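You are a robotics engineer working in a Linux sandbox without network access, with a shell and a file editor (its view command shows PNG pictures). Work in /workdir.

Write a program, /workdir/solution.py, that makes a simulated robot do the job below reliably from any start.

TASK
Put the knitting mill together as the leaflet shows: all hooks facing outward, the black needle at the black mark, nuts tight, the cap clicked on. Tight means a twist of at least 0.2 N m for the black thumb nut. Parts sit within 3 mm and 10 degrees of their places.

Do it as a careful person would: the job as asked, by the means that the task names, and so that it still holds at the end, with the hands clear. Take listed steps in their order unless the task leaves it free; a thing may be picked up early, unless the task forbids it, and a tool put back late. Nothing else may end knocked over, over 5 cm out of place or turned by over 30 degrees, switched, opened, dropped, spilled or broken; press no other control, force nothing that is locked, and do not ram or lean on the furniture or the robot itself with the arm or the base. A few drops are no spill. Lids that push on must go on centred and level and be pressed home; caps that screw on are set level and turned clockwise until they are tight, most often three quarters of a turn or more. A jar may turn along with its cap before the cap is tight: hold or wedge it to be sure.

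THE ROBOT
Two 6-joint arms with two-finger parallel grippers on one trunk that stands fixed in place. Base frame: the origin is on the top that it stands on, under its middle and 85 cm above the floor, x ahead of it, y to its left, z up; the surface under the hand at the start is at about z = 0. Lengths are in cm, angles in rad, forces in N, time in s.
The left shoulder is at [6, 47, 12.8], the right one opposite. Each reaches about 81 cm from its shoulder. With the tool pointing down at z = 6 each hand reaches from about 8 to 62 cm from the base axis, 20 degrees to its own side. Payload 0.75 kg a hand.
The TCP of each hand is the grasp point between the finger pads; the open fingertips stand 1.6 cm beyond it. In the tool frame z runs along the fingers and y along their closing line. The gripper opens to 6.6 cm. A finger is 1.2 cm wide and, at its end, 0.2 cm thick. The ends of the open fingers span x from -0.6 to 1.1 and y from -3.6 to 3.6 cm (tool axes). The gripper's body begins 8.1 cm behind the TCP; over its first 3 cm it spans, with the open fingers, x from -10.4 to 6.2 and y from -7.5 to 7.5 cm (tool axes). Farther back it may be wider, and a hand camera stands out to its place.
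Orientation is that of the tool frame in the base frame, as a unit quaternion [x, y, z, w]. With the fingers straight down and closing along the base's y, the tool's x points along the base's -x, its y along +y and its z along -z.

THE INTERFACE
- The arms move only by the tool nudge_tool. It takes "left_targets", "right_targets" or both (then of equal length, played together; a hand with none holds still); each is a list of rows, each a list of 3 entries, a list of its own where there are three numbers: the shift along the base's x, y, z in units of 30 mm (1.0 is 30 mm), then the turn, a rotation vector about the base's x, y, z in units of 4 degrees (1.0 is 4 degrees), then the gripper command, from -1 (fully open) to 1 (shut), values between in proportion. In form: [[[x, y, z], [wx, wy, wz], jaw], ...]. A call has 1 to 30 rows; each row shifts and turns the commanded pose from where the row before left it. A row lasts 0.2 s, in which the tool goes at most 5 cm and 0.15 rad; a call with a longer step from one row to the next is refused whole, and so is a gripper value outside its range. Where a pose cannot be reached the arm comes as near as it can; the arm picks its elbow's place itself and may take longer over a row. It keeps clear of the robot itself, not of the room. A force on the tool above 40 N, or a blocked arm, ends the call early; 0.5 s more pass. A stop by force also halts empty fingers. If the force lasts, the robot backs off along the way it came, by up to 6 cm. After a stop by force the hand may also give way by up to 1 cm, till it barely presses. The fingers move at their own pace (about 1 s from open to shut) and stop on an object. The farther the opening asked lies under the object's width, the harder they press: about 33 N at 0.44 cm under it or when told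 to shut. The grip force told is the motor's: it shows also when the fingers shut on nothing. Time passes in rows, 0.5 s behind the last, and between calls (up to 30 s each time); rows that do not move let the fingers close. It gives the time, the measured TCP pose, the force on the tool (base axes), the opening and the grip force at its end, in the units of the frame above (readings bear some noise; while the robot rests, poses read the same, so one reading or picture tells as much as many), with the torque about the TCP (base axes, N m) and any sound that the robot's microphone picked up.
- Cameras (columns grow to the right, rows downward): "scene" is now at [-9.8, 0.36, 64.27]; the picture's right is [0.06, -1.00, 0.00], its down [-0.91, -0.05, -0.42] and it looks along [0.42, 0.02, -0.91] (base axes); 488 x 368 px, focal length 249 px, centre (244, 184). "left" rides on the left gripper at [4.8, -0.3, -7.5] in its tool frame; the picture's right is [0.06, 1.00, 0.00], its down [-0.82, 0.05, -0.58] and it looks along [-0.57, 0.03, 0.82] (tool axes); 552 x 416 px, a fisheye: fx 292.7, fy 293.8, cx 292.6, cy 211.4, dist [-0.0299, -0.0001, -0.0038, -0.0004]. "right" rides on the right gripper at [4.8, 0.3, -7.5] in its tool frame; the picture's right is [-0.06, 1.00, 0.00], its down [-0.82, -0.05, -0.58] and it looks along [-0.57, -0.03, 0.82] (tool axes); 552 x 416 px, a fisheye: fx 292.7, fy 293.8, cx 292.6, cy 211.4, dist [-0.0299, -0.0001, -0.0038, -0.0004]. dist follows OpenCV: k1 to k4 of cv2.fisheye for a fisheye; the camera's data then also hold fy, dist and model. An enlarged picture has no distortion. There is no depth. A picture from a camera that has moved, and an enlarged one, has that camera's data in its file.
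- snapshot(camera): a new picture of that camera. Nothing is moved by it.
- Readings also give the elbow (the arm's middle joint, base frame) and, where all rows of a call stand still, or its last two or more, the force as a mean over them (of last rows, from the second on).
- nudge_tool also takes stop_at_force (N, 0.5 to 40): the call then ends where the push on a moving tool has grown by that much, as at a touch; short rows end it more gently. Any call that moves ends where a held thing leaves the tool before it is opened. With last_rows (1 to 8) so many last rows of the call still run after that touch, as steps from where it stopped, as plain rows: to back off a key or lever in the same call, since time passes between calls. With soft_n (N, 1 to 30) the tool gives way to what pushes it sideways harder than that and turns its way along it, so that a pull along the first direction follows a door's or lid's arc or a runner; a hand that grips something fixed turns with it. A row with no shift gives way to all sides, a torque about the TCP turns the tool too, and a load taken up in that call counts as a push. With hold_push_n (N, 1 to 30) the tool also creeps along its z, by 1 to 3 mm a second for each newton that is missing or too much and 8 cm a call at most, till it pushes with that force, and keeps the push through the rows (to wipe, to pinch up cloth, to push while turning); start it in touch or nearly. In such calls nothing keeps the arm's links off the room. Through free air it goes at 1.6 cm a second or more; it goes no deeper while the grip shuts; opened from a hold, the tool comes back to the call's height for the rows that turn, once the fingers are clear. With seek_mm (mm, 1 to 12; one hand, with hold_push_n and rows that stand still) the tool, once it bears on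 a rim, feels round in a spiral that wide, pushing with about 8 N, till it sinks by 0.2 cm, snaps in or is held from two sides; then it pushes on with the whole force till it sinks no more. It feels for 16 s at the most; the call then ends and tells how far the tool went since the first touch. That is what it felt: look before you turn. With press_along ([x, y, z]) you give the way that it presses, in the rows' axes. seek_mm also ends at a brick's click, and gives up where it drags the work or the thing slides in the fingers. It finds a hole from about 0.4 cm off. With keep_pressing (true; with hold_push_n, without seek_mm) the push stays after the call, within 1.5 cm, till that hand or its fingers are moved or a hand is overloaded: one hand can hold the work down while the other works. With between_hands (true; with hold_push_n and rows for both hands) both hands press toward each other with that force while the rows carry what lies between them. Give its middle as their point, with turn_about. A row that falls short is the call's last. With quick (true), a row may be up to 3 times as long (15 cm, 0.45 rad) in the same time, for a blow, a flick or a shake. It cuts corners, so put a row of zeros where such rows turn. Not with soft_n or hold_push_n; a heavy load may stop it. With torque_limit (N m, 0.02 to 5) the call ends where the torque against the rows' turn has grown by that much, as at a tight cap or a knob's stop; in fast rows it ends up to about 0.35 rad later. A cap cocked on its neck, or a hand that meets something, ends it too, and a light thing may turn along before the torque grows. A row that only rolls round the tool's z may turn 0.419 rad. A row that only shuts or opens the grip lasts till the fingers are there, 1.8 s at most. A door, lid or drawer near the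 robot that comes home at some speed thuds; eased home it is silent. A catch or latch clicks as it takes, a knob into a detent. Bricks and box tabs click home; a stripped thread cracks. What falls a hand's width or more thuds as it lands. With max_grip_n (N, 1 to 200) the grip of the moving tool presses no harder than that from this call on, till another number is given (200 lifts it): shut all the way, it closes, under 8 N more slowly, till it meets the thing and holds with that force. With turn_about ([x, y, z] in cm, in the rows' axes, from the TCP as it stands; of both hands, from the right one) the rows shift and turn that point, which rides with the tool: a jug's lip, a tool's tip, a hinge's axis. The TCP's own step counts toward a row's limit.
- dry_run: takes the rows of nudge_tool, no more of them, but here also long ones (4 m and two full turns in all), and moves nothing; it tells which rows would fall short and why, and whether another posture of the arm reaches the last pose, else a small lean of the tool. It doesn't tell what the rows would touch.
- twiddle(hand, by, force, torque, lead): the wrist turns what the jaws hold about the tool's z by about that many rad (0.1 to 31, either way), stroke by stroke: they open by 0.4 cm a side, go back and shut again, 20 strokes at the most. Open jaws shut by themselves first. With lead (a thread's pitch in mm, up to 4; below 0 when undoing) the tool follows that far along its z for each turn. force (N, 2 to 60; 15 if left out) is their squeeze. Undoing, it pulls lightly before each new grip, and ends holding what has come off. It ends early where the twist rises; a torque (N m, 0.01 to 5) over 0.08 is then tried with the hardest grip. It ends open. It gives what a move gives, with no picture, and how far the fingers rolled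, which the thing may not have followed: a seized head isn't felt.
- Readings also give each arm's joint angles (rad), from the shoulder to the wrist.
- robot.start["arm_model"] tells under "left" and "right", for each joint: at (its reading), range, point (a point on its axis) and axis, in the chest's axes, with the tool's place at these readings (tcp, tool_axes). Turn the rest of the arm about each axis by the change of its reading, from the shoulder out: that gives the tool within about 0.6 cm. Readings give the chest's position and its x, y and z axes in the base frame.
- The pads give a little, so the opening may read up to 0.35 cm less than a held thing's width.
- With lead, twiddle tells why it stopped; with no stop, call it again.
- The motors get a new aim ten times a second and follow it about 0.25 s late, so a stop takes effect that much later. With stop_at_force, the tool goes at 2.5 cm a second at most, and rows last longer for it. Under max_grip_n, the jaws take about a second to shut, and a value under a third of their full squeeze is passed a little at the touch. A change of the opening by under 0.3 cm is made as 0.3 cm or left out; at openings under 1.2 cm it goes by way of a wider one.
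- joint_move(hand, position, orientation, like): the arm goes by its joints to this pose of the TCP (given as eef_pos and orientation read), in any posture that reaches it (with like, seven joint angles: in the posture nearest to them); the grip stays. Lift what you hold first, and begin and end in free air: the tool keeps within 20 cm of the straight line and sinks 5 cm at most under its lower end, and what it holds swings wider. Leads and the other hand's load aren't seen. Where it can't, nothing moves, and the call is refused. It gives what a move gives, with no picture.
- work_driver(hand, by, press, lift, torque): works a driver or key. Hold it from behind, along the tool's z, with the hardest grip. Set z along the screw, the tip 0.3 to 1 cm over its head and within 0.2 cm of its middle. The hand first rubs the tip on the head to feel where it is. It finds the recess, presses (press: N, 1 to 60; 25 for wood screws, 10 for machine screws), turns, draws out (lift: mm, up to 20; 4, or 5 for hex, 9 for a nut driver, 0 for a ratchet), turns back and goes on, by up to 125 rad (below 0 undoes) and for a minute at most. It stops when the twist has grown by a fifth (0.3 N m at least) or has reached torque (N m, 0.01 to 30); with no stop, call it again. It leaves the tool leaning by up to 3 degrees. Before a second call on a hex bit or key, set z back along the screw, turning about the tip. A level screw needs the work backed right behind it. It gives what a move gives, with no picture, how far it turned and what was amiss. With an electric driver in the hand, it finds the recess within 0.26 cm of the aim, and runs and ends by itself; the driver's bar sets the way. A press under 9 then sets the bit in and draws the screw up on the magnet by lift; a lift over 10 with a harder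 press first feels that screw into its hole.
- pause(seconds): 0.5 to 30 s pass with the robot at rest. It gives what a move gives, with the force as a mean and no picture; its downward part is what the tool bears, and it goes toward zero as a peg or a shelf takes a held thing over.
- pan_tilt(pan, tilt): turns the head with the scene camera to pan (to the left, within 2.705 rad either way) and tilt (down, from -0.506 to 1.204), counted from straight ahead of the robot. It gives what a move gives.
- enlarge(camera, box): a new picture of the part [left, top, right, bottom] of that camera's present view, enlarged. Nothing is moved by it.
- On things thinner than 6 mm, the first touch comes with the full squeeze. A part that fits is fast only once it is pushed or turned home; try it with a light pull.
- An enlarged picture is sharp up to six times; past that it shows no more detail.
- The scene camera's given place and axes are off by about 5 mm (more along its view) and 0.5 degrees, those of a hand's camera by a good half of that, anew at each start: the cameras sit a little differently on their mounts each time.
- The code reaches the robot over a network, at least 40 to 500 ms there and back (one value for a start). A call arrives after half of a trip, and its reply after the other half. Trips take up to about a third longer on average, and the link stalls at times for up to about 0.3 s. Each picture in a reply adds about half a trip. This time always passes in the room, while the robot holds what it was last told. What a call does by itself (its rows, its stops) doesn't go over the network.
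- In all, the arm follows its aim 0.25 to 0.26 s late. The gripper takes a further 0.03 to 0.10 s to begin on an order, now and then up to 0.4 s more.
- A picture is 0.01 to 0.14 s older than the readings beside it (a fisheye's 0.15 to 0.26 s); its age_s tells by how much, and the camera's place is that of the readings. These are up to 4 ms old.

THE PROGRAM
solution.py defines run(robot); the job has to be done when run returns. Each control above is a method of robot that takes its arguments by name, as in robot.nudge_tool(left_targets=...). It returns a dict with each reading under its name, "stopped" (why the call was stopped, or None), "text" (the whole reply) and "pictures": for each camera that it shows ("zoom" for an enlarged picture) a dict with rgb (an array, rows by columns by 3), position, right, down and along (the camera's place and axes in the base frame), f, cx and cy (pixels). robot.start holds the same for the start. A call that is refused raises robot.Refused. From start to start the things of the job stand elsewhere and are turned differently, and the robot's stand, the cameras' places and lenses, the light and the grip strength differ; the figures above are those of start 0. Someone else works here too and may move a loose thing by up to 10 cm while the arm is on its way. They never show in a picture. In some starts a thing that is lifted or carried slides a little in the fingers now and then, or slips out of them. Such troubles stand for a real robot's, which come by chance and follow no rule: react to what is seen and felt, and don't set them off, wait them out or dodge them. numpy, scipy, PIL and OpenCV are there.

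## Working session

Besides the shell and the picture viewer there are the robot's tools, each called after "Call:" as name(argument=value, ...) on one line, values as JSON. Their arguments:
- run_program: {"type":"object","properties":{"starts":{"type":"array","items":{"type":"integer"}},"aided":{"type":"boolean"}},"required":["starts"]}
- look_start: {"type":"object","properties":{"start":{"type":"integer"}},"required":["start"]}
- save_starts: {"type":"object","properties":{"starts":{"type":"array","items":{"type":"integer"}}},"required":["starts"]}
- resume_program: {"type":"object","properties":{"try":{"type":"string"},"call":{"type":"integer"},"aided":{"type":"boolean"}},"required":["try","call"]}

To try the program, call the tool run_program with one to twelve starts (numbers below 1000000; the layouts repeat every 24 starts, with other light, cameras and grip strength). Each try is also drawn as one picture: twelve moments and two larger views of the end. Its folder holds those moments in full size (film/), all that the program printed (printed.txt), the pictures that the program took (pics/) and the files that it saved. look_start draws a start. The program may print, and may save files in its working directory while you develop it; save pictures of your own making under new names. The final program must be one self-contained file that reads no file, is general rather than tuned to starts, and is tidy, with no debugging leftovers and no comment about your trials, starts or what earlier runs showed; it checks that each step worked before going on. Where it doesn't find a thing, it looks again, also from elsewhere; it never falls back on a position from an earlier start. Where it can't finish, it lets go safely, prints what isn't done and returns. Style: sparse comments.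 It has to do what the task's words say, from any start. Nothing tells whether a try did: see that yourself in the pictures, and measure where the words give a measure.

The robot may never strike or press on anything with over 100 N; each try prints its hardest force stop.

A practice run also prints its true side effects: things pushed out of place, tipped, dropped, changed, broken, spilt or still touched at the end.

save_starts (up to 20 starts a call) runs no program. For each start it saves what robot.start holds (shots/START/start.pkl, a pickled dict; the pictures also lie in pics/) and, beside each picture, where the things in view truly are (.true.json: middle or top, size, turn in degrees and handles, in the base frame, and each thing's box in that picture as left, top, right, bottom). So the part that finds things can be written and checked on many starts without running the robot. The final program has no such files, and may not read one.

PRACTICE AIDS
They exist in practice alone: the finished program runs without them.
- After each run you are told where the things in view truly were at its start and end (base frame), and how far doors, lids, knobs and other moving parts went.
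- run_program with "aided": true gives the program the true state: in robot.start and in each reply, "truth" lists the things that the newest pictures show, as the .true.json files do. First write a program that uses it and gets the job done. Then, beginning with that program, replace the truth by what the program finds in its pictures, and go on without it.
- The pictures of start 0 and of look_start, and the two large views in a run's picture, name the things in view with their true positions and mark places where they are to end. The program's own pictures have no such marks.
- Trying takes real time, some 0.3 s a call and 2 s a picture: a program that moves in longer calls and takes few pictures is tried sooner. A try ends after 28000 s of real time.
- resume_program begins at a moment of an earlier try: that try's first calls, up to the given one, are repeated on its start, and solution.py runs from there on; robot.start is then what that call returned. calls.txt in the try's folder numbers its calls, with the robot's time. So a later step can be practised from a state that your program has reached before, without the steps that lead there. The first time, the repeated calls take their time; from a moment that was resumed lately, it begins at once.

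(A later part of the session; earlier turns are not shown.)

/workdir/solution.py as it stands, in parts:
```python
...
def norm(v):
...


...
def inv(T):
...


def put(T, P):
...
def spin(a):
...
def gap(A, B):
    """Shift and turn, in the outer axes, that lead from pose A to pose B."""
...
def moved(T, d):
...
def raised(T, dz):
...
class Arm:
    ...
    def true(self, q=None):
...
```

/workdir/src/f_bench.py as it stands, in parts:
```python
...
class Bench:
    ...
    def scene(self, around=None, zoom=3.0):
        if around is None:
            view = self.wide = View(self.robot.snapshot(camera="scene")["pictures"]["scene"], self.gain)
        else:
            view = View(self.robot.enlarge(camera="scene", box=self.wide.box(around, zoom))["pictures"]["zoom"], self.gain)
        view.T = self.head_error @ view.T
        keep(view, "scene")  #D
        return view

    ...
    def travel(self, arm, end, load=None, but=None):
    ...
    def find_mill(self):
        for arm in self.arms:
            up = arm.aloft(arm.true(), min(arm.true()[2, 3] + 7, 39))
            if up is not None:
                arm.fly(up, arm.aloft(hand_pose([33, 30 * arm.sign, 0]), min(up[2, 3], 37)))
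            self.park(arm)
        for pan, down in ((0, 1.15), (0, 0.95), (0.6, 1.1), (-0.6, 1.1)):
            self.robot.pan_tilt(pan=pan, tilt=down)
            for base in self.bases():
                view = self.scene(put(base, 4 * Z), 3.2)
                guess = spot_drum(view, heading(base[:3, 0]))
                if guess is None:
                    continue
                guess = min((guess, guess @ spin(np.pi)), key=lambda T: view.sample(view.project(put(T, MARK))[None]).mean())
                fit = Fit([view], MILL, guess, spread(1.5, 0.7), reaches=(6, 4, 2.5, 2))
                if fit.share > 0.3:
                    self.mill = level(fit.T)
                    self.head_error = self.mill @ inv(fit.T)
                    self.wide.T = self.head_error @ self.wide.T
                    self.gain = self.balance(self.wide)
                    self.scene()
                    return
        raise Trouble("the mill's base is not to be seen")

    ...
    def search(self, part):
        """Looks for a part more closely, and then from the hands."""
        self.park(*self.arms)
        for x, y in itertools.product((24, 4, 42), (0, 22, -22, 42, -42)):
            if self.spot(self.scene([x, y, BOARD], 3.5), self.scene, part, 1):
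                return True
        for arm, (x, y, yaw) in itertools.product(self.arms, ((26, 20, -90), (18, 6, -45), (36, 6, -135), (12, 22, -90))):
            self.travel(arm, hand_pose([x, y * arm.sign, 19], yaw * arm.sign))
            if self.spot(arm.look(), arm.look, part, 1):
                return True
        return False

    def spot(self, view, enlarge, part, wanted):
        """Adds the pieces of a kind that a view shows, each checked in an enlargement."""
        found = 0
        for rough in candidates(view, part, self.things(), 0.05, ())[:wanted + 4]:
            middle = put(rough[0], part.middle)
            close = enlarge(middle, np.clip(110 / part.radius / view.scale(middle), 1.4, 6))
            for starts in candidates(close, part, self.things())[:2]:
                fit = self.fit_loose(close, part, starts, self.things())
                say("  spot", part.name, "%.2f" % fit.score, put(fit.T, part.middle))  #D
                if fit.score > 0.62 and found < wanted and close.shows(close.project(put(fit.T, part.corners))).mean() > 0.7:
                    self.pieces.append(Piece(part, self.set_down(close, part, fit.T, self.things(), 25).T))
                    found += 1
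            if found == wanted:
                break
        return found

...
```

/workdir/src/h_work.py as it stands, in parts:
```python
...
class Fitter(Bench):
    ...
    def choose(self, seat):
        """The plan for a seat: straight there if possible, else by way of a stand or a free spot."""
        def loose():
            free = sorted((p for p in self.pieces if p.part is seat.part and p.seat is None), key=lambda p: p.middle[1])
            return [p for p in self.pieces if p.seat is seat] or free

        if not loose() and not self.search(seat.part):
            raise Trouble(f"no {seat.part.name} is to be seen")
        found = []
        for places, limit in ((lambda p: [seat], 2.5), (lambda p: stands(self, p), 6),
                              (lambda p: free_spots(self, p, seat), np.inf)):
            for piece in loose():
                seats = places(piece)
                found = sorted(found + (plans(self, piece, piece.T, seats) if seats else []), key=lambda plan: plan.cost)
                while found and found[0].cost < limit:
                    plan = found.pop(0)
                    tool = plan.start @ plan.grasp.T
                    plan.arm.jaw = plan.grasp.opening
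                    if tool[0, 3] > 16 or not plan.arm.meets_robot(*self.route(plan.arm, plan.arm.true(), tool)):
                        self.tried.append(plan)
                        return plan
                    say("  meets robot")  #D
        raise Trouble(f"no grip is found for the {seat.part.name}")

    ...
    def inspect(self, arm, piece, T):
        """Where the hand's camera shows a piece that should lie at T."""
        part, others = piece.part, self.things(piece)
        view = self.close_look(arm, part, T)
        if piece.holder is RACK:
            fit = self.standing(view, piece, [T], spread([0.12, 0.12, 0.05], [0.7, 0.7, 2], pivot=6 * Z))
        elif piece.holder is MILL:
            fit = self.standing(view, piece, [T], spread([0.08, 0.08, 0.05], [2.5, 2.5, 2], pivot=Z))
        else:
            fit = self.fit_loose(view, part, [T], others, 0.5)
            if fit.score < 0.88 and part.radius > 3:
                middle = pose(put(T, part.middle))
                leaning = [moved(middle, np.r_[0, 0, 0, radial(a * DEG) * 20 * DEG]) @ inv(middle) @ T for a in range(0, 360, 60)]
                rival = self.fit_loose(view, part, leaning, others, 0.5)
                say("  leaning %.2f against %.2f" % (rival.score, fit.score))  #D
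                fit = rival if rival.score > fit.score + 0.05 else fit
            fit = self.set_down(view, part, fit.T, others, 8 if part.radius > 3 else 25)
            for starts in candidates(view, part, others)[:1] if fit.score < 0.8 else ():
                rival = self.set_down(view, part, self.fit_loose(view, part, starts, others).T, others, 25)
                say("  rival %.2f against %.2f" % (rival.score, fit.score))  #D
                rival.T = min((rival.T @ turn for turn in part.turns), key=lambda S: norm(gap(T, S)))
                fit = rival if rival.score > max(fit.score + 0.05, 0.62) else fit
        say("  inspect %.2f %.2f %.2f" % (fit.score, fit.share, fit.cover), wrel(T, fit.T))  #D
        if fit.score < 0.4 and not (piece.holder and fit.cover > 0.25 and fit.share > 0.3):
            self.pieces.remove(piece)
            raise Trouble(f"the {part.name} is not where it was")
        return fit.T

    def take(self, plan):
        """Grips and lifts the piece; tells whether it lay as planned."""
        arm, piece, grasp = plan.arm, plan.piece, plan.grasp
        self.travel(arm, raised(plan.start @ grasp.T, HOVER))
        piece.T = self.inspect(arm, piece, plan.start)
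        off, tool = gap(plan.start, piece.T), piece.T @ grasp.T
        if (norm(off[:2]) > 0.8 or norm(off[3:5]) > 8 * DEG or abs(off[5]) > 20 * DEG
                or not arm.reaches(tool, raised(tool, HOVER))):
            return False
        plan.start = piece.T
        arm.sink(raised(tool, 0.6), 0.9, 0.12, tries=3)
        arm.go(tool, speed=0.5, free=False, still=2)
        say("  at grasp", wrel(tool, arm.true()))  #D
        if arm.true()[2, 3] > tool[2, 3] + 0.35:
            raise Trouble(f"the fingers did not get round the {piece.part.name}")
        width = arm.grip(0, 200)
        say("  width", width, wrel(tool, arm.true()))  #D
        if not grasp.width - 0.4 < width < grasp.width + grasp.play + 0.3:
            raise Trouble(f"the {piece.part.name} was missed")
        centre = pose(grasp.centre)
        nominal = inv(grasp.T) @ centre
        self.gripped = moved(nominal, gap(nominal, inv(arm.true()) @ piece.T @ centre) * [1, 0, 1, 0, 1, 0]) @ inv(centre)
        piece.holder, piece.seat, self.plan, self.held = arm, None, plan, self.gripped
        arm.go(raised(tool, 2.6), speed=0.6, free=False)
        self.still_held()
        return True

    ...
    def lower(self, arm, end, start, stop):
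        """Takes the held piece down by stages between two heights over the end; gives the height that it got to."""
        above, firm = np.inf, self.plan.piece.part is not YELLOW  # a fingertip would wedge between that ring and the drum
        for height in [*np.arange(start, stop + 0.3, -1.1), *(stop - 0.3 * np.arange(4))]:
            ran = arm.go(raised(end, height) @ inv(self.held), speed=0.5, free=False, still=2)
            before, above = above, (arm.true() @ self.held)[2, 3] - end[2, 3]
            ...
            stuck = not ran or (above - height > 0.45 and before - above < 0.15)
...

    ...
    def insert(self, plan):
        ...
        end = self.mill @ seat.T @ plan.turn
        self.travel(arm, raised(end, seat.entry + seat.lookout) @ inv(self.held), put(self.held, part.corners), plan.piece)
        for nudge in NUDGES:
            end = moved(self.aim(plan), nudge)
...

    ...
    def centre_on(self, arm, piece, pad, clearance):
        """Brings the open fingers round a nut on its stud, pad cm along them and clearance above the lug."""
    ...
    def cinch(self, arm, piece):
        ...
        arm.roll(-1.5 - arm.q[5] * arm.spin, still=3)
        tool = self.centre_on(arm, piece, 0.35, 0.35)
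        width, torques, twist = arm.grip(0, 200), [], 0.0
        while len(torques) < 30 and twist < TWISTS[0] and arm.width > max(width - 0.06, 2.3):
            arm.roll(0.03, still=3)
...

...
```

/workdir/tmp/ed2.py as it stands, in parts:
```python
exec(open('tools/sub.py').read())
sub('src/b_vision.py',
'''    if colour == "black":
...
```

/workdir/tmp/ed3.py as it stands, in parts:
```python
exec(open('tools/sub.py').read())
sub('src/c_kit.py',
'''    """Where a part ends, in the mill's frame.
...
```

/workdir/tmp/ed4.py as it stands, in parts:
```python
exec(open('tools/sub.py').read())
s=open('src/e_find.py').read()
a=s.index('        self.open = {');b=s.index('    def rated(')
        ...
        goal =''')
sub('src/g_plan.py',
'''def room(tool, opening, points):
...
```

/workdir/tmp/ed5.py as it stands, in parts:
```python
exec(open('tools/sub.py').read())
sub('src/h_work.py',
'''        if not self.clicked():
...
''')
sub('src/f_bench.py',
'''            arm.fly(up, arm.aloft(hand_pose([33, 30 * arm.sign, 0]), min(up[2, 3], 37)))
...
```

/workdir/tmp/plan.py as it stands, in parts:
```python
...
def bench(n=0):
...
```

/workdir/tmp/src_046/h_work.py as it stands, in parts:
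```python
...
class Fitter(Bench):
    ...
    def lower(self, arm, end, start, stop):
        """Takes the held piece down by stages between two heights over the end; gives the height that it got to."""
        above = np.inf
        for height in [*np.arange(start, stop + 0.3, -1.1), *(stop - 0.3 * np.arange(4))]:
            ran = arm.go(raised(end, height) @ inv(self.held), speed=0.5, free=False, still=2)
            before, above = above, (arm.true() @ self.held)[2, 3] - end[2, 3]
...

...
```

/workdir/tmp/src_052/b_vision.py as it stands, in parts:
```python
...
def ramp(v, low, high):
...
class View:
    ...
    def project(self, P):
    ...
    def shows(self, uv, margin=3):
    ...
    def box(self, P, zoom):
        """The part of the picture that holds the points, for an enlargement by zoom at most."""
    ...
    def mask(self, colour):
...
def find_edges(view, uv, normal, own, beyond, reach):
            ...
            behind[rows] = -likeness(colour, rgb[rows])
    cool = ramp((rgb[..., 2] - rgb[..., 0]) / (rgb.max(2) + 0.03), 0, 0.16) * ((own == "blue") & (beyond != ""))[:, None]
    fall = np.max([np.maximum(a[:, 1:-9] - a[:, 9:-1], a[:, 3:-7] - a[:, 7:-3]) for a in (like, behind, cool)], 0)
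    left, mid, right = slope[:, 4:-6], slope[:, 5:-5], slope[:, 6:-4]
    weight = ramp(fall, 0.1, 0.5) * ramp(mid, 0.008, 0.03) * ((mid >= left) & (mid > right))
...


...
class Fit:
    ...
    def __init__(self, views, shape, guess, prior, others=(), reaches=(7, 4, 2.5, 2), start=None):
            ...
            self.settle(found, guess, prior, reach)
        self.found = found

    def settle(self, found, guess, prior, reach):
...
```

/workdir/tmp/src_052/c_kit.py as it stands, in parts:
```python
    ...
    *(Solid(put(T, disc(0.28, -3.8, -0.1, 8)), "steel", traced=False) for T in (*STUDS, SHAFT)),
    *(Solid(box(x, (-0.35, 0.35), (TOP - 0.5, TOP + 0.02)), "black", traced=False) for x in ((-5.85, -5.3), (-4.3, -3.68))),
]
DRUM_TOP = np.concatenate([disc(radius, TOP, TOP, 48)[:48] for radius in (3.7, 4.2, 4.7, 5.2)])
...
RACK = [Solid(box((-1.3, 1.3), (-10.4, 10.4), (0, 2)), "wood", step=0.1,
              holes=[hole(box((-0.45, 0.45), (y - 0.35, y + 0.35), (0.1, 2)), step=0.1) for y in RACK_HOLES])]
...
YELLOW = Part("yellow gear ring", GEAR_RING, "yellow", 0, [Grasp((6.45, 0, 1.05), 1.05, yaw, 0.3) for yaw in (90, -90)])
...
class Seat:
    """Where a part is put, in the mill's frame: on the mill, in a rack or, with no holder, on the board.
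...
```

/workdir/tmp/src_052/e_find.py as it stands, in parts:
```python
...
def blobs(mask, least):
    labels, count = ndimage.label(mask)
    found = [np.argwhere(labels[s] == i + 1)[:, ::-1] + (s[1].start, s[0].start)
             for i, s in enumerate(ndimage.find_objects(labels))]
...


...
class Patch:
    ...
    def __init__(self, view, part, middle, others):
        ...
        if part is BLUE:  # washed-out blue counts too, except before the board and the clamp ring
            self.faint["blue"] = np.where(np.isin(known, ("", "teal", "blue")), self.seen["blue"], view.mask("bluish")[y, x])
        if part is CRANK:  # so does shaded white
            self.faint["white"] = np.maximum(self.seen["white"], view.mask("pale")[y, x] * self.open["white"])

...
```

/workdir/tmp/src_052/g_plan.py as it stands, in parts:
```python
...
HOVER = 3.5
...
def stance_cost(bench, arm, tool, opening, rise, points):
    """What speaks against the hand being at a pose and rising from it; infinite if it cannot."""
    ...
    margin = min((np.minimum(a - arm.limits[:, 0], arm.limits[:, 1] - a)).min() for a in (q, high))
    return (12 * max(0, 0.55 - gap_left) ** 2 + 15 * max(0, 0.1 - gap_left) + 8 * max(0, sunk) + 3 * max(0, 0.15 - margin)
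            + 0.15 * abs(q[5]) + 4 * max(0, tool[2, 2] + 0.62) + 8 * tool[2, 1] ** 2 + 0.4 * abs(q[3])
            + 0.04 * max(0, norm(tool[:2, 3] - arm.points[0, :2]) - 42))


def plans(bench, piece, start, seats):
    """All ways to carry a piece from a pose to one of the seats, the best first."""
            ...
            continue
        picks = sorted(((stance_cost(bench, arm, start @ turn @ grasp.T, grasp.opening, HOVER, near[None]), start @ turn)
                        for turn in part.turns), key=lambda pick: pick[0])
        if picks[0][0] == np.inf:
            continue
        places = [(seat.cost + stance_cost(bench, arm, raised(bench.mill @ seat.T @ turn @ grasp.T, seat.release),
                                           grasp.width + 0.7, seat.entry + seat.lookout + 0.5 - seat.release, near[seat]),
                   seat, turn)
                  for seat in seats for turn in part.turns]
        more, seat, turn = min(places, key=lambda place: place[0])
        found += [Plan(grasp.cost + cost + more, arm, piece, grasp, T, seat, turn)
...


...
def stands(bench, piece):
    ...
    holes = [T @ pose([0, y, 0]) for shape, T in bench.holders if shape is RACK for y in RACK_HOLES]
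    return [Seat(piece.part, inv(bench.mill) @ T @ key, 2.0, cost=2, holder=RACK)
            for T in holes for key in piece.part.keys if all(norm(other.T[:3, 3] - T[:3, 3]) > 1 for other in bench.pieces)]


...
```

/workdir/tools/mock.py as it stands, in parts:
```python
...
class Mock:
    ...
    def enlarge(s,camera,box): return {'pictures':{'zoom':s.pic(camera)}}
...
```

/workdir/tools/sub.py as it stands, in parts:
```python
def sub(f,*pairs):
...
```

```bash
cd /workdir && cat > tmp/ed6.py <<'E'
exec(open('tools/sub.py').read())
sub('src/b_vision.py',
'''        self.found = found
''','''        self.found = found  #D
''',
'''    cool = ramp((rgb[..., 2] - rgb[..., 0]) / (rgb.max(2) + 0.03), 0, 0.16) * ((own == "blue") & (beyond != ""))[:, None]
''','''    cool = ramp((rgb[..., 2] - rgb[..., 0]) / (rgb.max(2) + 0.03), 0, 0.16)
    cool[(own != "blue") | (beyond == "")] = 0
''')
sub('src/c_kit.py',
'''"black", traced=False) for x in ((-5.85''','''"black", traced=False)
      for x in ((-5.85''')
sub('src/e_find.py',
'''    labels, count = ndimage.label(mask)
''','''    labels = ndimage.label(mask)[0]
''',
'''            self.faint["blue"] = np.where(np.isin(known, ("", "teal", "blue")), self.seen["blue"], view.mask("bluish")[y, x])
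''','''            alike = np.isin(known, ("", "teal", "blue"))
            self.faint["blue"] = np.where(alike, self.seen["blue"], view.mask("bluish")[y, x])
''')
sub('src/f_bench.py',
'''            view = View(self.robot.enlarge(camera="scene", box=self.wide.box(around, zoom))["pictures"]["zoom"], self.gain)
''','''            reply = self.robot.enlarge(camera="scene", box=self.wide.box(around, zoom))
            view = View(reply["pictures"]["zoom"], self.gain)
''',
'''guess @ spin(np.pi)), key=lambda T: view''','''guess @ spin(np.pi)),
                            key=lambda T: view''',
'''        for arm, (x, y, yaw) in itertools.product(self.arms, ((26, 20, -90), (18, 6, -45), (36, 6, -135), (12, 22, -90))):
''','''        lookouts = (26, 20, -90), (18, 6, -45), (36, 6, -135), (12, 22, -90)
        for arm, (x, y, yaw) in itertools.product(self.arms, lookouts):
''',
'''                if fit.score > 0.62 and found < wanted and close.shows(close.project(put(fit.T, part.corners))).mean() > 0.7:
''','''                shown = close.shows(close.project(put(fit.T, part.corners))).mean()
                if fit.score > 0.62 and shown > 0.7 and found < wanted:
''')
sub('src/g_plan.py',
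''' + 8 * max(0, sunk) + 3 * max(0, 0.15 - margin)
            + 0.15 * abs(q[5]) + 4 * max(0, tool[2, 2] + 0.62) + 8 * tool[2, 1] ** 2 + 0.4 * abs(q[3])
            + 0.04''',''' + 8 * max(0, sunk)
            + 3 * max(0, 0.15 - margin) + 0.15 * abs(q[5]) + 4 * max(0, tool[2, 2] + 0.62) + 8 * tool[2, 1] ** 2
            + 0.4 * abs(q[3]) + 0.04''',
'''        picks = sorted(((stance_cost(bench, arm, start @ turn @ grasp.T, grasp.opening, HOVER, near[None]), start @ turn)
                        for turn in part.turns), key=lambda pick: pick[0])
''','''        picks = sorted(((stance_cost(bench, arm, T @ grasp.T, grasp.opening, HOVER, near[None]), T)
                        for T in start @ part.turns), key=lambda pick: pick[0])
''',
'''        places = [(seat.cost + stance_cost(bench, arm, raised(bench.mill @ seat.T @ turn @ grasp.T, seat.release),
                                           grasp.width + 0.7, seat.entry + seat.lookout + 0.5 - seat.release, near[seat]),
                   seat, turn)
                  for seat in seats for turn in part.turns]
''','''        places = []
        for seat, turn in itertools.product(seats, part.turns):
            tool = raised(bench.mill @ seat.T @ turn @ grasp.T, seat.release)
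            rise = seat.entry + seat.lookout + 0.5 - seat.release
            places.append((seat.cost + stance_cost(bench, arm, tool, grasp.width + 0.7, rise, near[seat]), seat, turn))
''',
'''    return [Seat(piece.part, inv(bench.mill) @ T @ key, 2.0, cost=2, holder=RACK)
            for T in holes for key in piece.part.keys if all(norm(other.T[:3, 3] - T[:3, 3]) > 1 for other in bench.pieces)]
''','''    empty = [T for T in holes if all(norm(other.T[:3, 3] - T[:3, 3]) > 1 for other in bench.pieces)]
    return [Seat(piece.part, inv(bench.mill) @ T @ key, 2.0, cost=2, holder=RACK)
            for T in empty for key in piece.part.keys]
''')
sub('src/h_work.py',
'''                found = sorted(found + (plans(self, piece, piece.T, seats) if seats else []), key=lambda plan: plan.cost)
''','''                found += plans(self, piece, piece.T, seats) if seats else []
                found.sort(key=lambda plan: plan.cost)
''',
'''@ inv(middle) @ T for a in range(0, 360, 60)]''','''@ inv(middle) @ T
                           for a in range(0, 360, 60)]''',
'''        self.gripped = moved(nominal, gap(nominal, inv(arm.true()) @ piece.T @ centre) * [1, 0, 1, 0, 1, 0]) @ inv(centre)
''','''        off = gap(nominal, inv(arm.true()) @ piece.T @ centre)
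        self.gripped = moved(nominal, off * [1, 0, 1, 0, 1, 0]) @ inv(centre)  # the pads square it up in the other three
''',
'''        above, firm = np.inf, self.plan.piece.part is not YELLOW  # a fingertip would wedge between that ring and the drum
''','''        above = np.inf
        firm = self.plan.piece.part is not YELLOW  # a fingertip would wedge between that ring and the drum
''',
'''        self.travel(arm, raised(end, seat.entry + seat.lookout) @ inv(self.held), put(self.held, part.corners), plan.piece)
''','''        over = raised(end, seat.entry + seat.lookout) @ inv(self.held)
        self.travel(arm, over, put(self.held, part.corners), plan.piece)
''',
'''        tool = self.centre_on(arm, piece, 0.35, 0.35)
''','''        self.centre_on(arm, piece, 0.35, 0.35)
        tool = arm.true()  #D
''')
E
python3 tmp/ed6.py && ./final.sh; awk 'length>120{print FNR": "$0}' solution.py; python3 tmp/d4.py | head -3; sed -n '1,30p;100,118p' solution.py; sed -n '/^# -* the work/,$p' solution.py
```

```text
1879 solution.py
1571:         self.gripped = moved(nominal, off * [1, 0, 1, 0, 1, 0]) @ inv(centre)  # the pads square it up in the other three
runs/048_start76 2 8.9 [ 6.641 -3.651  0.    -0.002  0.009 -0.04 ] 1.014821411292624
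runs/048_start77 2 8.9 [ 6.554 -4.09   0.     0.005  0.005 -0.067] 1.0119926106708057
runs/048_start78 2 8.9 [ 6.791 -4.205  0.     0.004  0.018 -0.059] 1.0023080964438762
"""Assembles the knitting mill. Lengths are in cm, poses are 4 x 4 matrices."""
import contextlib
import functools
import itertools
import re

import cv2
import numpy as np
from scipy import ndimage
from scipy.optimize import least_squares
from scipy.spatial import ConvexHull
from scipy.spatial.transform import Rotation

X, Y, Z = np.eye(3)
DEG = np.pi / 180
DOWN = np.diag([-1.0, 1.0, -1.0])


class Trouble(Exception):
    pass


def unit(v):
    return v / (np.linalg.norm(v, axis=-1, keepdims=True) + 1e-12)


def norm(v):
    return float(np.linalg.norm(v))




def hand_pose(p, yaw=0.0, lean=0.0):
    """A hand over p, its camera behind it as seen along yaw, its fingers leaning ahead (degrees)."""
    return pose(p, rot(Z * yaw * DEG) @ rot(-Y * lean * DEG) @ DOWN)


# ---------------------------------------------------------------- vision

# hue and its tolerance in degrees, the saturations where the colour begins and is sure, their change with hue
HUES = {"pink": (343, 22, 0.09, 0.15, 0), "red": (0, 14, 0.45, 0.62, 0), "orange": (22, 12, 0.5, 0.62, 0.02),
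        "yellow": (48, 17, 0.37, 0.52, -0.02), "green": (108, 34, 0.17, 0.27, 0), "teal": (173, 19, 0.23, 0.36, 0),
        "wood": (32, 12, 0.15, 0.24, 0)}
GREY = np.array([0.93, 1.0, 1.065])  # the board's colour, to which each camera is balanced
BLOOM = 0.4  # pixels by which the brighter side spreads over an edge, per unit of contrast


def ramp(v, low, high):
    return np.clip((v - low) / (high - low), 0, 1)
# ---------------------------------------------------------------- the work

TWISTS = 0.29, 0.27, 0.25, 0.21  # N m beyond the wrist's own friction that count as tight, grip by grip
THREAD = 12 * np.pi  # rad from the thread's start down to the lug
SLACK = 0.25  # cm by which a part may read short of its seat
NUDGES = [(0, 0), (0, 0), *(0.13 * radial(a * DEG)[:2] for a in (0, 180, 90, 270))]


class Fitter(Bench):

    def __init__(self, robot):
        super().__init__(robot)
        self.plan, self.gripped, self.held = None, None, None

    def choose(self, seat):
        """The plan for a seat: straight there if possible, else by way of a stand or a free spot."""
        def loose():
            free = sorted((p for p in self.pieces if p.part is seat.part and p.seat is None), key=lambda p: p.middle[1])
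            return [p for p in self.pieces if p.seat is seat] or free

        if not loose() and not self.search(seat.part):
            raise Trouble(f"no {seat.part.name} is to be seen")
        found = []
        for places, limit in ((lambda p: [seat], 2.5), (lambda p: stands(self, p), 6),
                              (lambda p: free_spots(self, p, seat), np.inf)):
            for piece in loose():
                seats = places(piece)
                found += plans(self, piece, piece.T, seats) if seats else []
                found.sort(key=lambda plan: plan.cost)
                while found and found[0].cost < limit:
                    plan = found.pop(0)
                    tool = plan.start @ plan.grasp.T
                    plan.arm.jaw = plan.grasp.opening
                    if tool[0, 3] > 16 or not plan.arm.meets_robot(*self.route(plan.arm, plan.arm.true(), tool)):
                        self.tried.append(plan)
                        return plan
        raise Trouble(f"no grip is found for the {seat.part.name}")

    def close_look(self, arm, part, T, also=()):
        view = arm.look(np.concatenate([put(T, part.corners), *also]), 3.5)
        return view

    def standing(self, view, piece, starts, prior):
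        """Fits a piece in its hole, turned if it clearly is; on the mill a needle's hook is too faint to tell."""
        part, others = piece.part, self.things(piece)
        fit = best_fit([view], part, starts, prior, others)
        keys = part.keys[1:] if part is GREEN or piece.holder is RACK else []
        rivals = [best_fit([view], part, [fit.T @ key], prior, others) for key in keys]
        return max([fit] + rivals, key=lambda rival: rival.score + 0.05 * (rival is fit))

    def inspect(self, arm, piece, T):
        """Where the hand's camera shows a piece that should lie at T."""
        part, others = piece.part, self.things(piece)
        view = self.close_look(arm, part, T)
        if piece.holder is RACK:
            fit = self.standing(view, piece, [T], spread([0.12, 0.12, 0.05], [0.7, 0.7, 2], pivot=6 * Z))
        elif piece.holder is MILL:
            fit = self.standing(view, piece, [T], spread([0.08, 0.08, 0.05], [2.5, 2.5, 2], pivot=Z))
        else:
            fit = self.fit_loose(view, part, [T], others, 0.5)
            if fit.score < 0.88 and part.radius > 3:
                middle = pose(put(T, part.middle))
                leaning = [moved(middle, np.r_[0, 0, 0, radial(a * DEG) * 20 * DEG]) @ inv(middle) @ T
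                           for a in range(0, 360, 60)]
                rival = self.fit_loose(view, part, leaning, others, 0.5)
                fit = rival if rival.score > fit.score + 0.05 else fit
            fit = self.set_down(view, part, fit.T, others, 8 if part.radius > 3 else 25)
            for starts in candidates(view, part, others)[:1] if fit.score < 0.8 else ():
                rival = self.set_down(view, part, self.fit_loose(view, part, starts, others).T, others, 25)
                rival.T = min((rival.T @ turn for turn in part.turns), key=lambda S: norm(gap(T, S)))
                fit = rival if rival.score > max(fit.score + 0.05, 0.62) else fit
        if fit.score < 0.4 and not (piece.holder and fit.cover > 0.25 and fit.share > 0.3):
            self.pieces.remove(piece)
            raise Trouble(f"the {part.name} is not where it was")
        return fit.T

    def take(self, plan):
        """Grips and lifts the piece; tells whether it lay as planned."""
        arm, piece, grasp = plan.arm, plan.piece, plan.grasp
        self.travel(arm, raised(plan.start @ grasp.T, HOVER))
        piece.T = self.inspect(arm, piece, plan.start)
        off, tool = gap(plan.start, piece.T), piece.T @ grasp.T
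        if (norm(off[:2]) > 0.8 or norm(off[3:5]) > 8 * DEG or abs(off[5]) > 20 * DEG
                or not arm.reaches(tool, raised(tool, HOVER))):
            return False
        plan.start = piece.T
        arm.sink(raised(tool, 0.6), 0.9, 0.12, tries=3)
        arm.go(tool, speed=0.5, free=False, still=2)
        if arm.true()[2, 3] > tool[2, 3] + 0.35:
            raise Trouble(f"the fingers did not get round the {piece.part.name}")
        width = arm.grip(0, 200)
        if not grasp.width - 0.4 < width < grasp.width + grasp.play + 0.3:
            raise Trouble(f"the {piece.part.name} was missed")
        centre = pose(grasp.centre)
        nominal = inv(grasp.T) @ centre
        off = gap(nominal, inv(arm.true()) @ piece.T @ centre)
        self.gripped = moved(nominal, off * [1, 0, 1, 0, 1, 0]) @ inv(centre)  # the pads square it up in the other three
        piece.holder, piece.seat, self.plan, self.held = arm, None, plan, self.gripped
        arm.go(raised(tool, 2.6), speed=0.6, free=False)
        self.still_held()
        return True

    def still_held(self):
        if self.plan.arm.width < self.plan.grasp.width - 0.45:
            raise Trouble(f"the {self.plan.piece.part.name} slipped from the fingers")

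    def see_held(self, plan, view):
        """Measures the piece's pose in the hand: as it was gripped, unless it has clearly slid."""
        piece, tool = plan.piece, plan.arm.true()
        T, others = tool @ self.gripped, self.things(piece)
        lever, swivel = T[:3, :3] @ plan.grasp.centre, 5 if piece.part in (YELLOW, THUMB_NUT) else 1.2
        pivot = pose(T[:3, 3] + lever, tool[:3, :3])
        slides = [pivot @ pose([x, 0, z], rot(Y * a * DEG)) @ inv(pivot) @ T
                  for x, z, a in ((0, 0, 0), (0, 0.4, 0), (0.3, 0, 0), (-0.3, 0, 0), (0, 0, 7), (0, 0, -7))]
        fit = best_fit([view], piece.part, [T], spread([0.1, 0.06, 0.1], [0.5, 2, swivel], tool, lever), others)
        slid = best_fit([view], piece.part, slides, spread([0.3, 0.06, 0.4], [0.5, 7, swivel], tool, lever), others, T)
        if slid.score > fit.score + 0.08:
            fit, self.gripped = slid, inv(tool) @ slid.T
        piece.T, self.held = fit.T, inv(tool) @ fit.T

    def aim(self, plan):
        """Looks at the mill and at what the hand holds; gives the pose that the piece is to get."""
        arm, piece, seat = plan.arm, plan.piece, plan.seat
        self.still_held()
        views = [arm.look()]
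        if piece.part not in (YELLOW, TEAL):
            mouth = put(self.mill @ seat.T, disc(1.6, seat.entry, seat.entry, 8))
            views.append(self.close_look(arm, piece.part, arm.true() @ self.held, [mouth]))
        piece.T = arm.true() @ self.held
        mill = self.see_mill(arm, *views)
        self.see_held(plan, views[-1])
        if seat.holder is not MILL:
            return self.mill @ seat.T @ plan.turn
        if mill is None or norm(gap(self.mill @ seat.T, mill @ seat.T)[:3]) > 0.7:
            raise Trouble("the mill is not where it was")
        if seat.landmark is not None:
            shape, T = seat.landmark
            shift, clarity = align(views[-1], shape, mill @ T, [(piece.part.shape, piece.T)])
            mill = moved(mill, shift * (clarity > 1.15))
        return mill @ seat.T @ plan.turn

    def lower(self, arm, end, start, stop):
        """Takes the held piece down by stages between two heights over the end; gives the height that it got to."""
        above = np.inf
        firm = self.plan.piece.part is not YELLOW  # a fingertip would wedge between that ring and the drum
        for height in [*np.arange(start, stop + 0.3, -1.1), *(stop - 0.3 * np.arange(4))]:
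            ran = arm.go(raised(end, height) @ inv(self.held), speed=0.5, free=False, still=2)
            before, above = above, (arm.true() @ self.held)[2, 3] - end[2, 3]
            stuck = not ran or (above - height > 0.45 and before - above < 0.15)
            if stuck or (above < stop + SLACK and (height < stop or not firm)):
                break
        self.still_held()
        return above

    def wiggle(self, arm, end, above, stop):
        """Works a piece on that has caught part way; drawn up, it would jam and lift the mill."""
        back = heading(gap(arm.true() @ self.held, end))
        for turn, way in itertools.product((0, 0.6, -0.6), (0, 90, -90, 180)):
            aside = moved(end, np.r_[0.1 * radial(back + way * DEG), 0, 0, turn * DEG])
            arm.go(raised(aside, above + 0.15) @ inv(self.held), speed=0.5, free=False, still=2)
            above = self.lower(arm, aside, above - 0.35, stop)
            if above < stop + SLACK:
                return True
        return False

    def insert(self, plan):
        """Brings the held piece into its seat; gives its pose there and whether it was felt to get down."""
        arm, seat, part = plan.arm, plan.seat, plan.piece.part
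        end = self.mill @ seat.T @ plan.turn
        over = raised(end, seat.entry + seat.lookout) @ inv(self.held)
        self.travel(arm, over, put(self.held, part.corners), plan.piece)
        for nudge in NUDGES:
            end = moved(self.aim(plan), nudge)
            if part is THUMB_NUT and (tilt(plan.piece.T) > 5 * DEG or norm(self.held[:2, 3]) > 0.3):
                raise Trouble("the nut sits askew in the fingers")
            points = put(self.held, [-7 * X, 7 * X] if part is TEAL else [0 * X])
            arm.sink(raised(end, seat.entry + 0.3) @ inv(self.held), 0.5, 0.06, points)
            above = self.lower(arm, end, seat.entry - 0.25, seat.release)
            if above < seat.release + SLACK:
                return end, True
            if above < seat.entry - 0.4:
                return end, self.wiggle(arm, end, above, seat.release)
            arm.go(raised(end, seat.entry + seat.lookout + 0.4) @ inv(self.held), speed=0.8, free=False, still=3)
        raise Trouble(f"the {part.name} does not go in")

    def let_go(self, arm):
        tool = arm.true()
        arm.ease()
        arm.grip(min(OPEN, arm.width + 0.85))
        back = tool @ pose(-HOVER * Z)
        if arm.reaches(back):
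            arm.go(back, speed=1.0, free=False, still=2)

    def clicked(self):
        return self.sounds[-1:] == ["snap"]

    def click_on(self, arm, piece):
        """Presses on the cap with the shut fingers, harder by steps, until it is heard to snap on."""
        points = self.obstacles(piece)
        turn = min(RED.turns, key=lambda turn: stance_cost(self, arm, piece.T @ turn @ PRESS, 0, HOVER, points))
        for _ in range(3):
            if self.clicked():
                return
            arm.jaw = 2.5
            self.travel(arm, raised(piece.T @ turn @ PRESS, 2.0), but=piece)
            self.see_mill(arm, arm.look())
            seen = self.check(arm, piece)
            tool = moved(piece.T @ turn @ PRESS, gap(piece.T, seen)[:2])
            arm.grip(0)
            arm.sink(raised(tool, 0.5), 0.5, 0.08)
            for force in range(0, 80, 4):
                if not arm.go(tool, speed=0.3, free=False, still=3, push=force):
                    break
                if self.clicked() or arm.reply[arm.side + "_wrist_force"][2] > 33 or gap(tool, arm.true())[2] < -0.4:
                    break
            arm.ease()
            arm.go(raised(tool, 2.0), speed=1.0, free=False, still=2)

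    def carry(self, plan):
        """Takes the held piece to the plan's seat; a nut is started on its thread and stays in the fingers."""
        arm, piece, seat = plan.arm, plan.piece, plan.seat
        if piece.part is RED:
            self.sounds.clear()
        piece.T, down = self.insert(plan)
        self.plan = None
        piece.holder, piece.seat = seat.holder, seat if seat in SEATS else None
        if piece.part is THUMB_NUT:
            arm.roll(1.5, 0.2)
            arm.ease()
            piece.turned = 1.5
        else:
            self.let_go(arm)
        return down

    def check(self, arm, piece, slack=0.7):
        """Makes sure that a piece is down on its seat and faces the right way; gives its pose as seen."""
        view = self.close_look(arm, piece.part, piece.T)
        starts = [raised(piece.T, z) for z in np.arange(0, piece.seat.entry + 0.3, 0.8)]
        fit = self.standing(view, piece, starts, spread([0.08, 0.08, 0.3], [1.5, 1.5, 3]))
        off = gap(piece.T, fit.T)
        proud = off[2] > slack and piece.part is not YELLOW  # the clamp ring takes that one down
        if fit.cover < 0.3 or proud or abs(off[5]) > 45 * DEG:
            piece.T, piece.sits = fit.T, False
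            raise Trouble(f"the {piece.part.name} is not on its seat")
        return fit.T

    def centre_on(self, arm, piece, pad, clearance):
        """Brings the open fingers round a nut on its stud, pad cm along them and clearance above the lug."""
        T = raised(self.mill @ piece.seat.T, 0.6 * max(0, 1 - piece.turned / THREAD))
        tool = arm.true()
        under = moved(T, gap(T, tool)[:2])
        places = [T, under, *(moved(under, 0.35 * radial(a * DEG)) for a in range(0, 360, 60))]
        starts = [place @ spin(a * DEG) for a in (-10, 0, 10) for place in places]
        fit = best_fit([self.close_look(arm, THUMB_NUT, T)], THUMB_NUT, starts, spread([0.3, 0.3, 0.1], [0.5, 0.5, 15]),
                       self.things(piece))
        if fit.share < 0.2:
            raise Trouble("the nut is not on its stud")
        place = [*fit.T[:2, 3], piece.seat.T[2, 3] + 1.5 + clearance]
        goal = hand_pose(place, heading(-tool[:3, 0]) / DEG) @ pose(-pad * X)
        if norm(gap(tool, goal)[:2]) > 0.08 or abs(gap(tool, goal)[2]) > 0.15:
            arm.go(raised(goal, 0.6), speed=1.0)
            arm.sink(goal, 0.3, 0.07, tries=3)
            arm.ease()
        return goal

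    def run_down(self, arm, piece):
        """Turns a nut stroke by stroke until the twist rises or the fingers slide round it."""
        tool = None
        for stroke in range(12):
            arm.grip(4.1)
            look = stroke % 3 == 0 or norm(gap(tool, arm.true())[:3]) > 0.25
            arm.roll(-2.8 - arm.q[5] * arm.spin, still=3 * look)
            if look:
                tool = self.centre_on(arm, piece, 0.0, 0.6)
            width = arm.grip(0, 20)
            if width < 2.3:
                raise Trouble("the nut was missed")
            before, fast = arm.q[5], np.clip(THREAD - 2 - piece.turned, 0, 5.6)
            ran = all(arm.roll(angle, step, torque_limit=limit)
                      for angle, step, limit in ((fast, 0.4, 0.2), (min(5.6 - fast, 3.2), 0.1, 0.12)) if angle > 0.05)
            piece.turned += abs(arm.q[5] - before)
            slid = arm.width < width - 0.04 or norm(gap(tool, arm.true())[:2]) > 0.3
            if not ran or (slid and piece.turned > THREAD - 1):
                return
            arm.drag.append(arm.reply[arm.side + "_torque"][2])
        raise Trouble("the nut does not come to rest on the lug")

    def cinch(self, arm, piece):
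        """Turns a nut on in small steps with the hardest grip; gives the greatest twist that it took."""
        arm.grip(4.1)
        arm.roll(-1.5 - arm.q[5] * arm.spin, still=3)
        self.centre_on(arm, piece, 0.35, 0.35)
        width, torques, twist = arm.grip(0, 200), [], 0.0
        while len(torques) < 30 and twist < TWISTS[0] and arm.width > max(width - 0.06, 2.3):
            arm.roll(0.03, still=3)
            torques.append(arm.reply[arm.side + "_torque"][2])
            if len(torques) >= 3:
                twist = max(twist, np.mean(torques[-3:]) - np.mean(arm.drag))
            if len(torques) > 9 and twist < 0.07:
                break
        piece.turned += 0.03 * len(torques)
        arm.roll(-0.03)
        return twist

    def tighten(self, arm, piece):
        if arm in self.parked:
            arm.jaw = 4.1
            self.travel(arm, hand_pose(put(self.mill @ piece.seat.T, 4 * Z), -70 * arm.sign), but=piece)
        twist = 0.0
        for enough in TWISTS:
            if twist < 0.07:
                self.run_down(arm, piece)
            twist = max(twist, self.cinch(arm, piece))
            if twist >= enough:
                arm.grip(3.0)
                self.let_go(arm)
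                return
        raise Trouble("the nut does not get tight")

    def work_on(self, seat):
        """One go at a seat."""
        piece = next((p for p in self.pieces if p.seat is seat and p.sits), None)
        arm = min(self.arms, key=lambda arm: norm(put(self.mill, seat.T[:3, 3]) - arm.points[0]))
        if piece is None:
            plan = self.choose(seat)
            arm, piece = plan.arm, plan.piece
            if not self.take(plan):
                return
            down = self.carry(plan)
            if plan.seat is not seat:
                return
            piece.sits = True
            if seat.part is not THUMB_NUT:
                self.check(arm, piece, 0.7 if down else SLACK)
        if seat.part is RED:
            self.click_on(arm, piece)
        if seat.part is THUMB_NUT:
            self.tighten(arm, piece)
            self.track_mill()
        piece.home, self.tried = True, []

    def put_back(self):
        """Sets down what a hand still holds where it was taken, and opens the hands."""
        plan = self.plan
        if plan is not None and plan.arm.width > plan.grasp.width - 0.45:
            arm, tool = plan.arm, plan.start @ inv(self.held)
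            self.travel(arm, raised(tool, HOVER), put(self.held, plan.piece.part.corners), plan.piece)
            arm.sink(raised(tool, 2.3), 0.5, 0.06, put(self.held, [0 * X]))
            self.lower(arm, plan.start, 1.7, 0)
        self.plan = None
        for arm in self.arms:
            if arm not in self.parked:
                self.let_go(arm)

    def open_seats(self):
        done = [piece.seat for piece in self.pieces if piece.home]
        return [seat for seat in SEATS if seat not in done]

    def take_stock(self):
        self.put_back()
        self.track_mill()
        self.review()
        self.survey()

    def prepare(self):
        self.find_mill()
        self.survey()
        for arm in self.arms:
            self.calibrate(arm)

    def assemble(self):
        goes, sure = dict.fromkeys(SEATS, 0), True
        while self.open_seats():
            seat = self.open_seats()[0]
            goes[seat] += 1 if sure else 0.5
            if goes[seat] > 13:
                raise Trouble(f"the {seat.part.name} could not be fitted")
            try:
                if sure:
                    self.work_on(seat)
                if not sure or not self.open_seats():
                    self.take_stock()
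                sure = True
            except (Trouble, self.robot.Refused):
                self.tried += self.tried[-1:] * 2 * sure
                sure = False


def run(robot):
    fitter = Fitter(robot)
    try:
        fitter.prepare()
        fitter.assemble()
    except (Trouble, robot.Refused) as trouble:
        print(f"Stopped: {trouble}.")
        with contextlib.suppress(Trouble, robot.Refused):
            fitter.put_back()
            fitter.park(*fitter.arms)
    left = [seat.part.name for seat in fitter.open_seats()]
    if left:
        print("Not fitted:", ", ".join(left))
    elif not fitter.clicked():
        print("All parts are on, but the cap was not heard to click.")
    else:
        print("The mill is put together.")
```

```bash
cd /workdir && cat final.sh && grep -n "pads square it up" -r src && grep -n "def close_look" -A22 src/h_work.py && wc -l solution.py && awk 'length>120' solution.py
```

```text
#!/bin/bash
cd /workdir; cat src/*.py | grep -v '  #D$' | cat -s > tmp/final_raw.py
python3 - <<'P'
import re
s=open('/workdir/tmp/final_raw.py').read()
s=re.sub(r'\n\n(?=(def |class |@functools|# -----))', '\n\n\n', s)
s=re.sub(r'(# -{20,}[^\n]*)\n\n\n', r'\1\n\n', s)
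open('/workdir/solution.py','w').write(s.rstrip()+'\n')
P
python3 -c "import ast;ast.parse(open('solution.py').read())"; wc -l solution.py; grep -nE 'say\(|keep\(|LAGLOG|checkpoint|#D' solution.py
src/h_work.py:105:        self.gripped = moved(nominal, off * [1, 0, 1, 0, 1, 0]) @ inv(centre)  # the pads square it up in the other three
40:    def close_look(self, arm, part, T, also=()):
41-        view = arm.look(np.concatenate([put(T, part.corners), *also]), 3.5)
42-        keep(view, part.name, arm, T0=T, mill=self.mill)  #D
43-        return view
44-
45-    def standing(self, view, piece, starts, prior):
46-        """Fits a piece in its hole, turned if it clearly is; on the mill a needle's hook is too faint to tell."""
47-        part, others = piece.part, self.things(piece)
48-        fit = best_fit([view], part, starts, prior, others)
49-        keys = part.keys[1:] if part is GREEN or piece.holder is RACK else []
50-        rivals = [best_fit([view], part, [fit.T @ key], prior, others) for key in keys]
51-        say("   margin", [round(float(fit.score - r.score), 2) for r in rivals])  #D
52-        return max([fit] + rivals, key=lambda rival: rival.score + 0.05 * (rival is fit))
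53-
54-    def inspect(self, arm, piece, T):
55-        """Where the hand's camera shows a piece that should lie at T."""
56-        part, others = piece.part, self.things(piece)
57-        view = self.close_look(arm, part, T)
58-        if piece.holder is RACK:
59-            fit = self.standing(view, piece, [T], spread([0.12, 0.12, 0.05], [0.7, 0.7, 2], pivot=6 * Z))
60-        elif piece.holder is MILL:
61-            fit = self.standing(view, piece, [T], spread([0.08, 0.08, 0.05], [2.5, 2.5, 2], pivot=Z))
62-        else:
1879 solution.py
        self.gripped = moved(nominal, off * [1, 0, 1, 0, 1, 0]) @ inv(centre)  # the pads square it up in the other three
```

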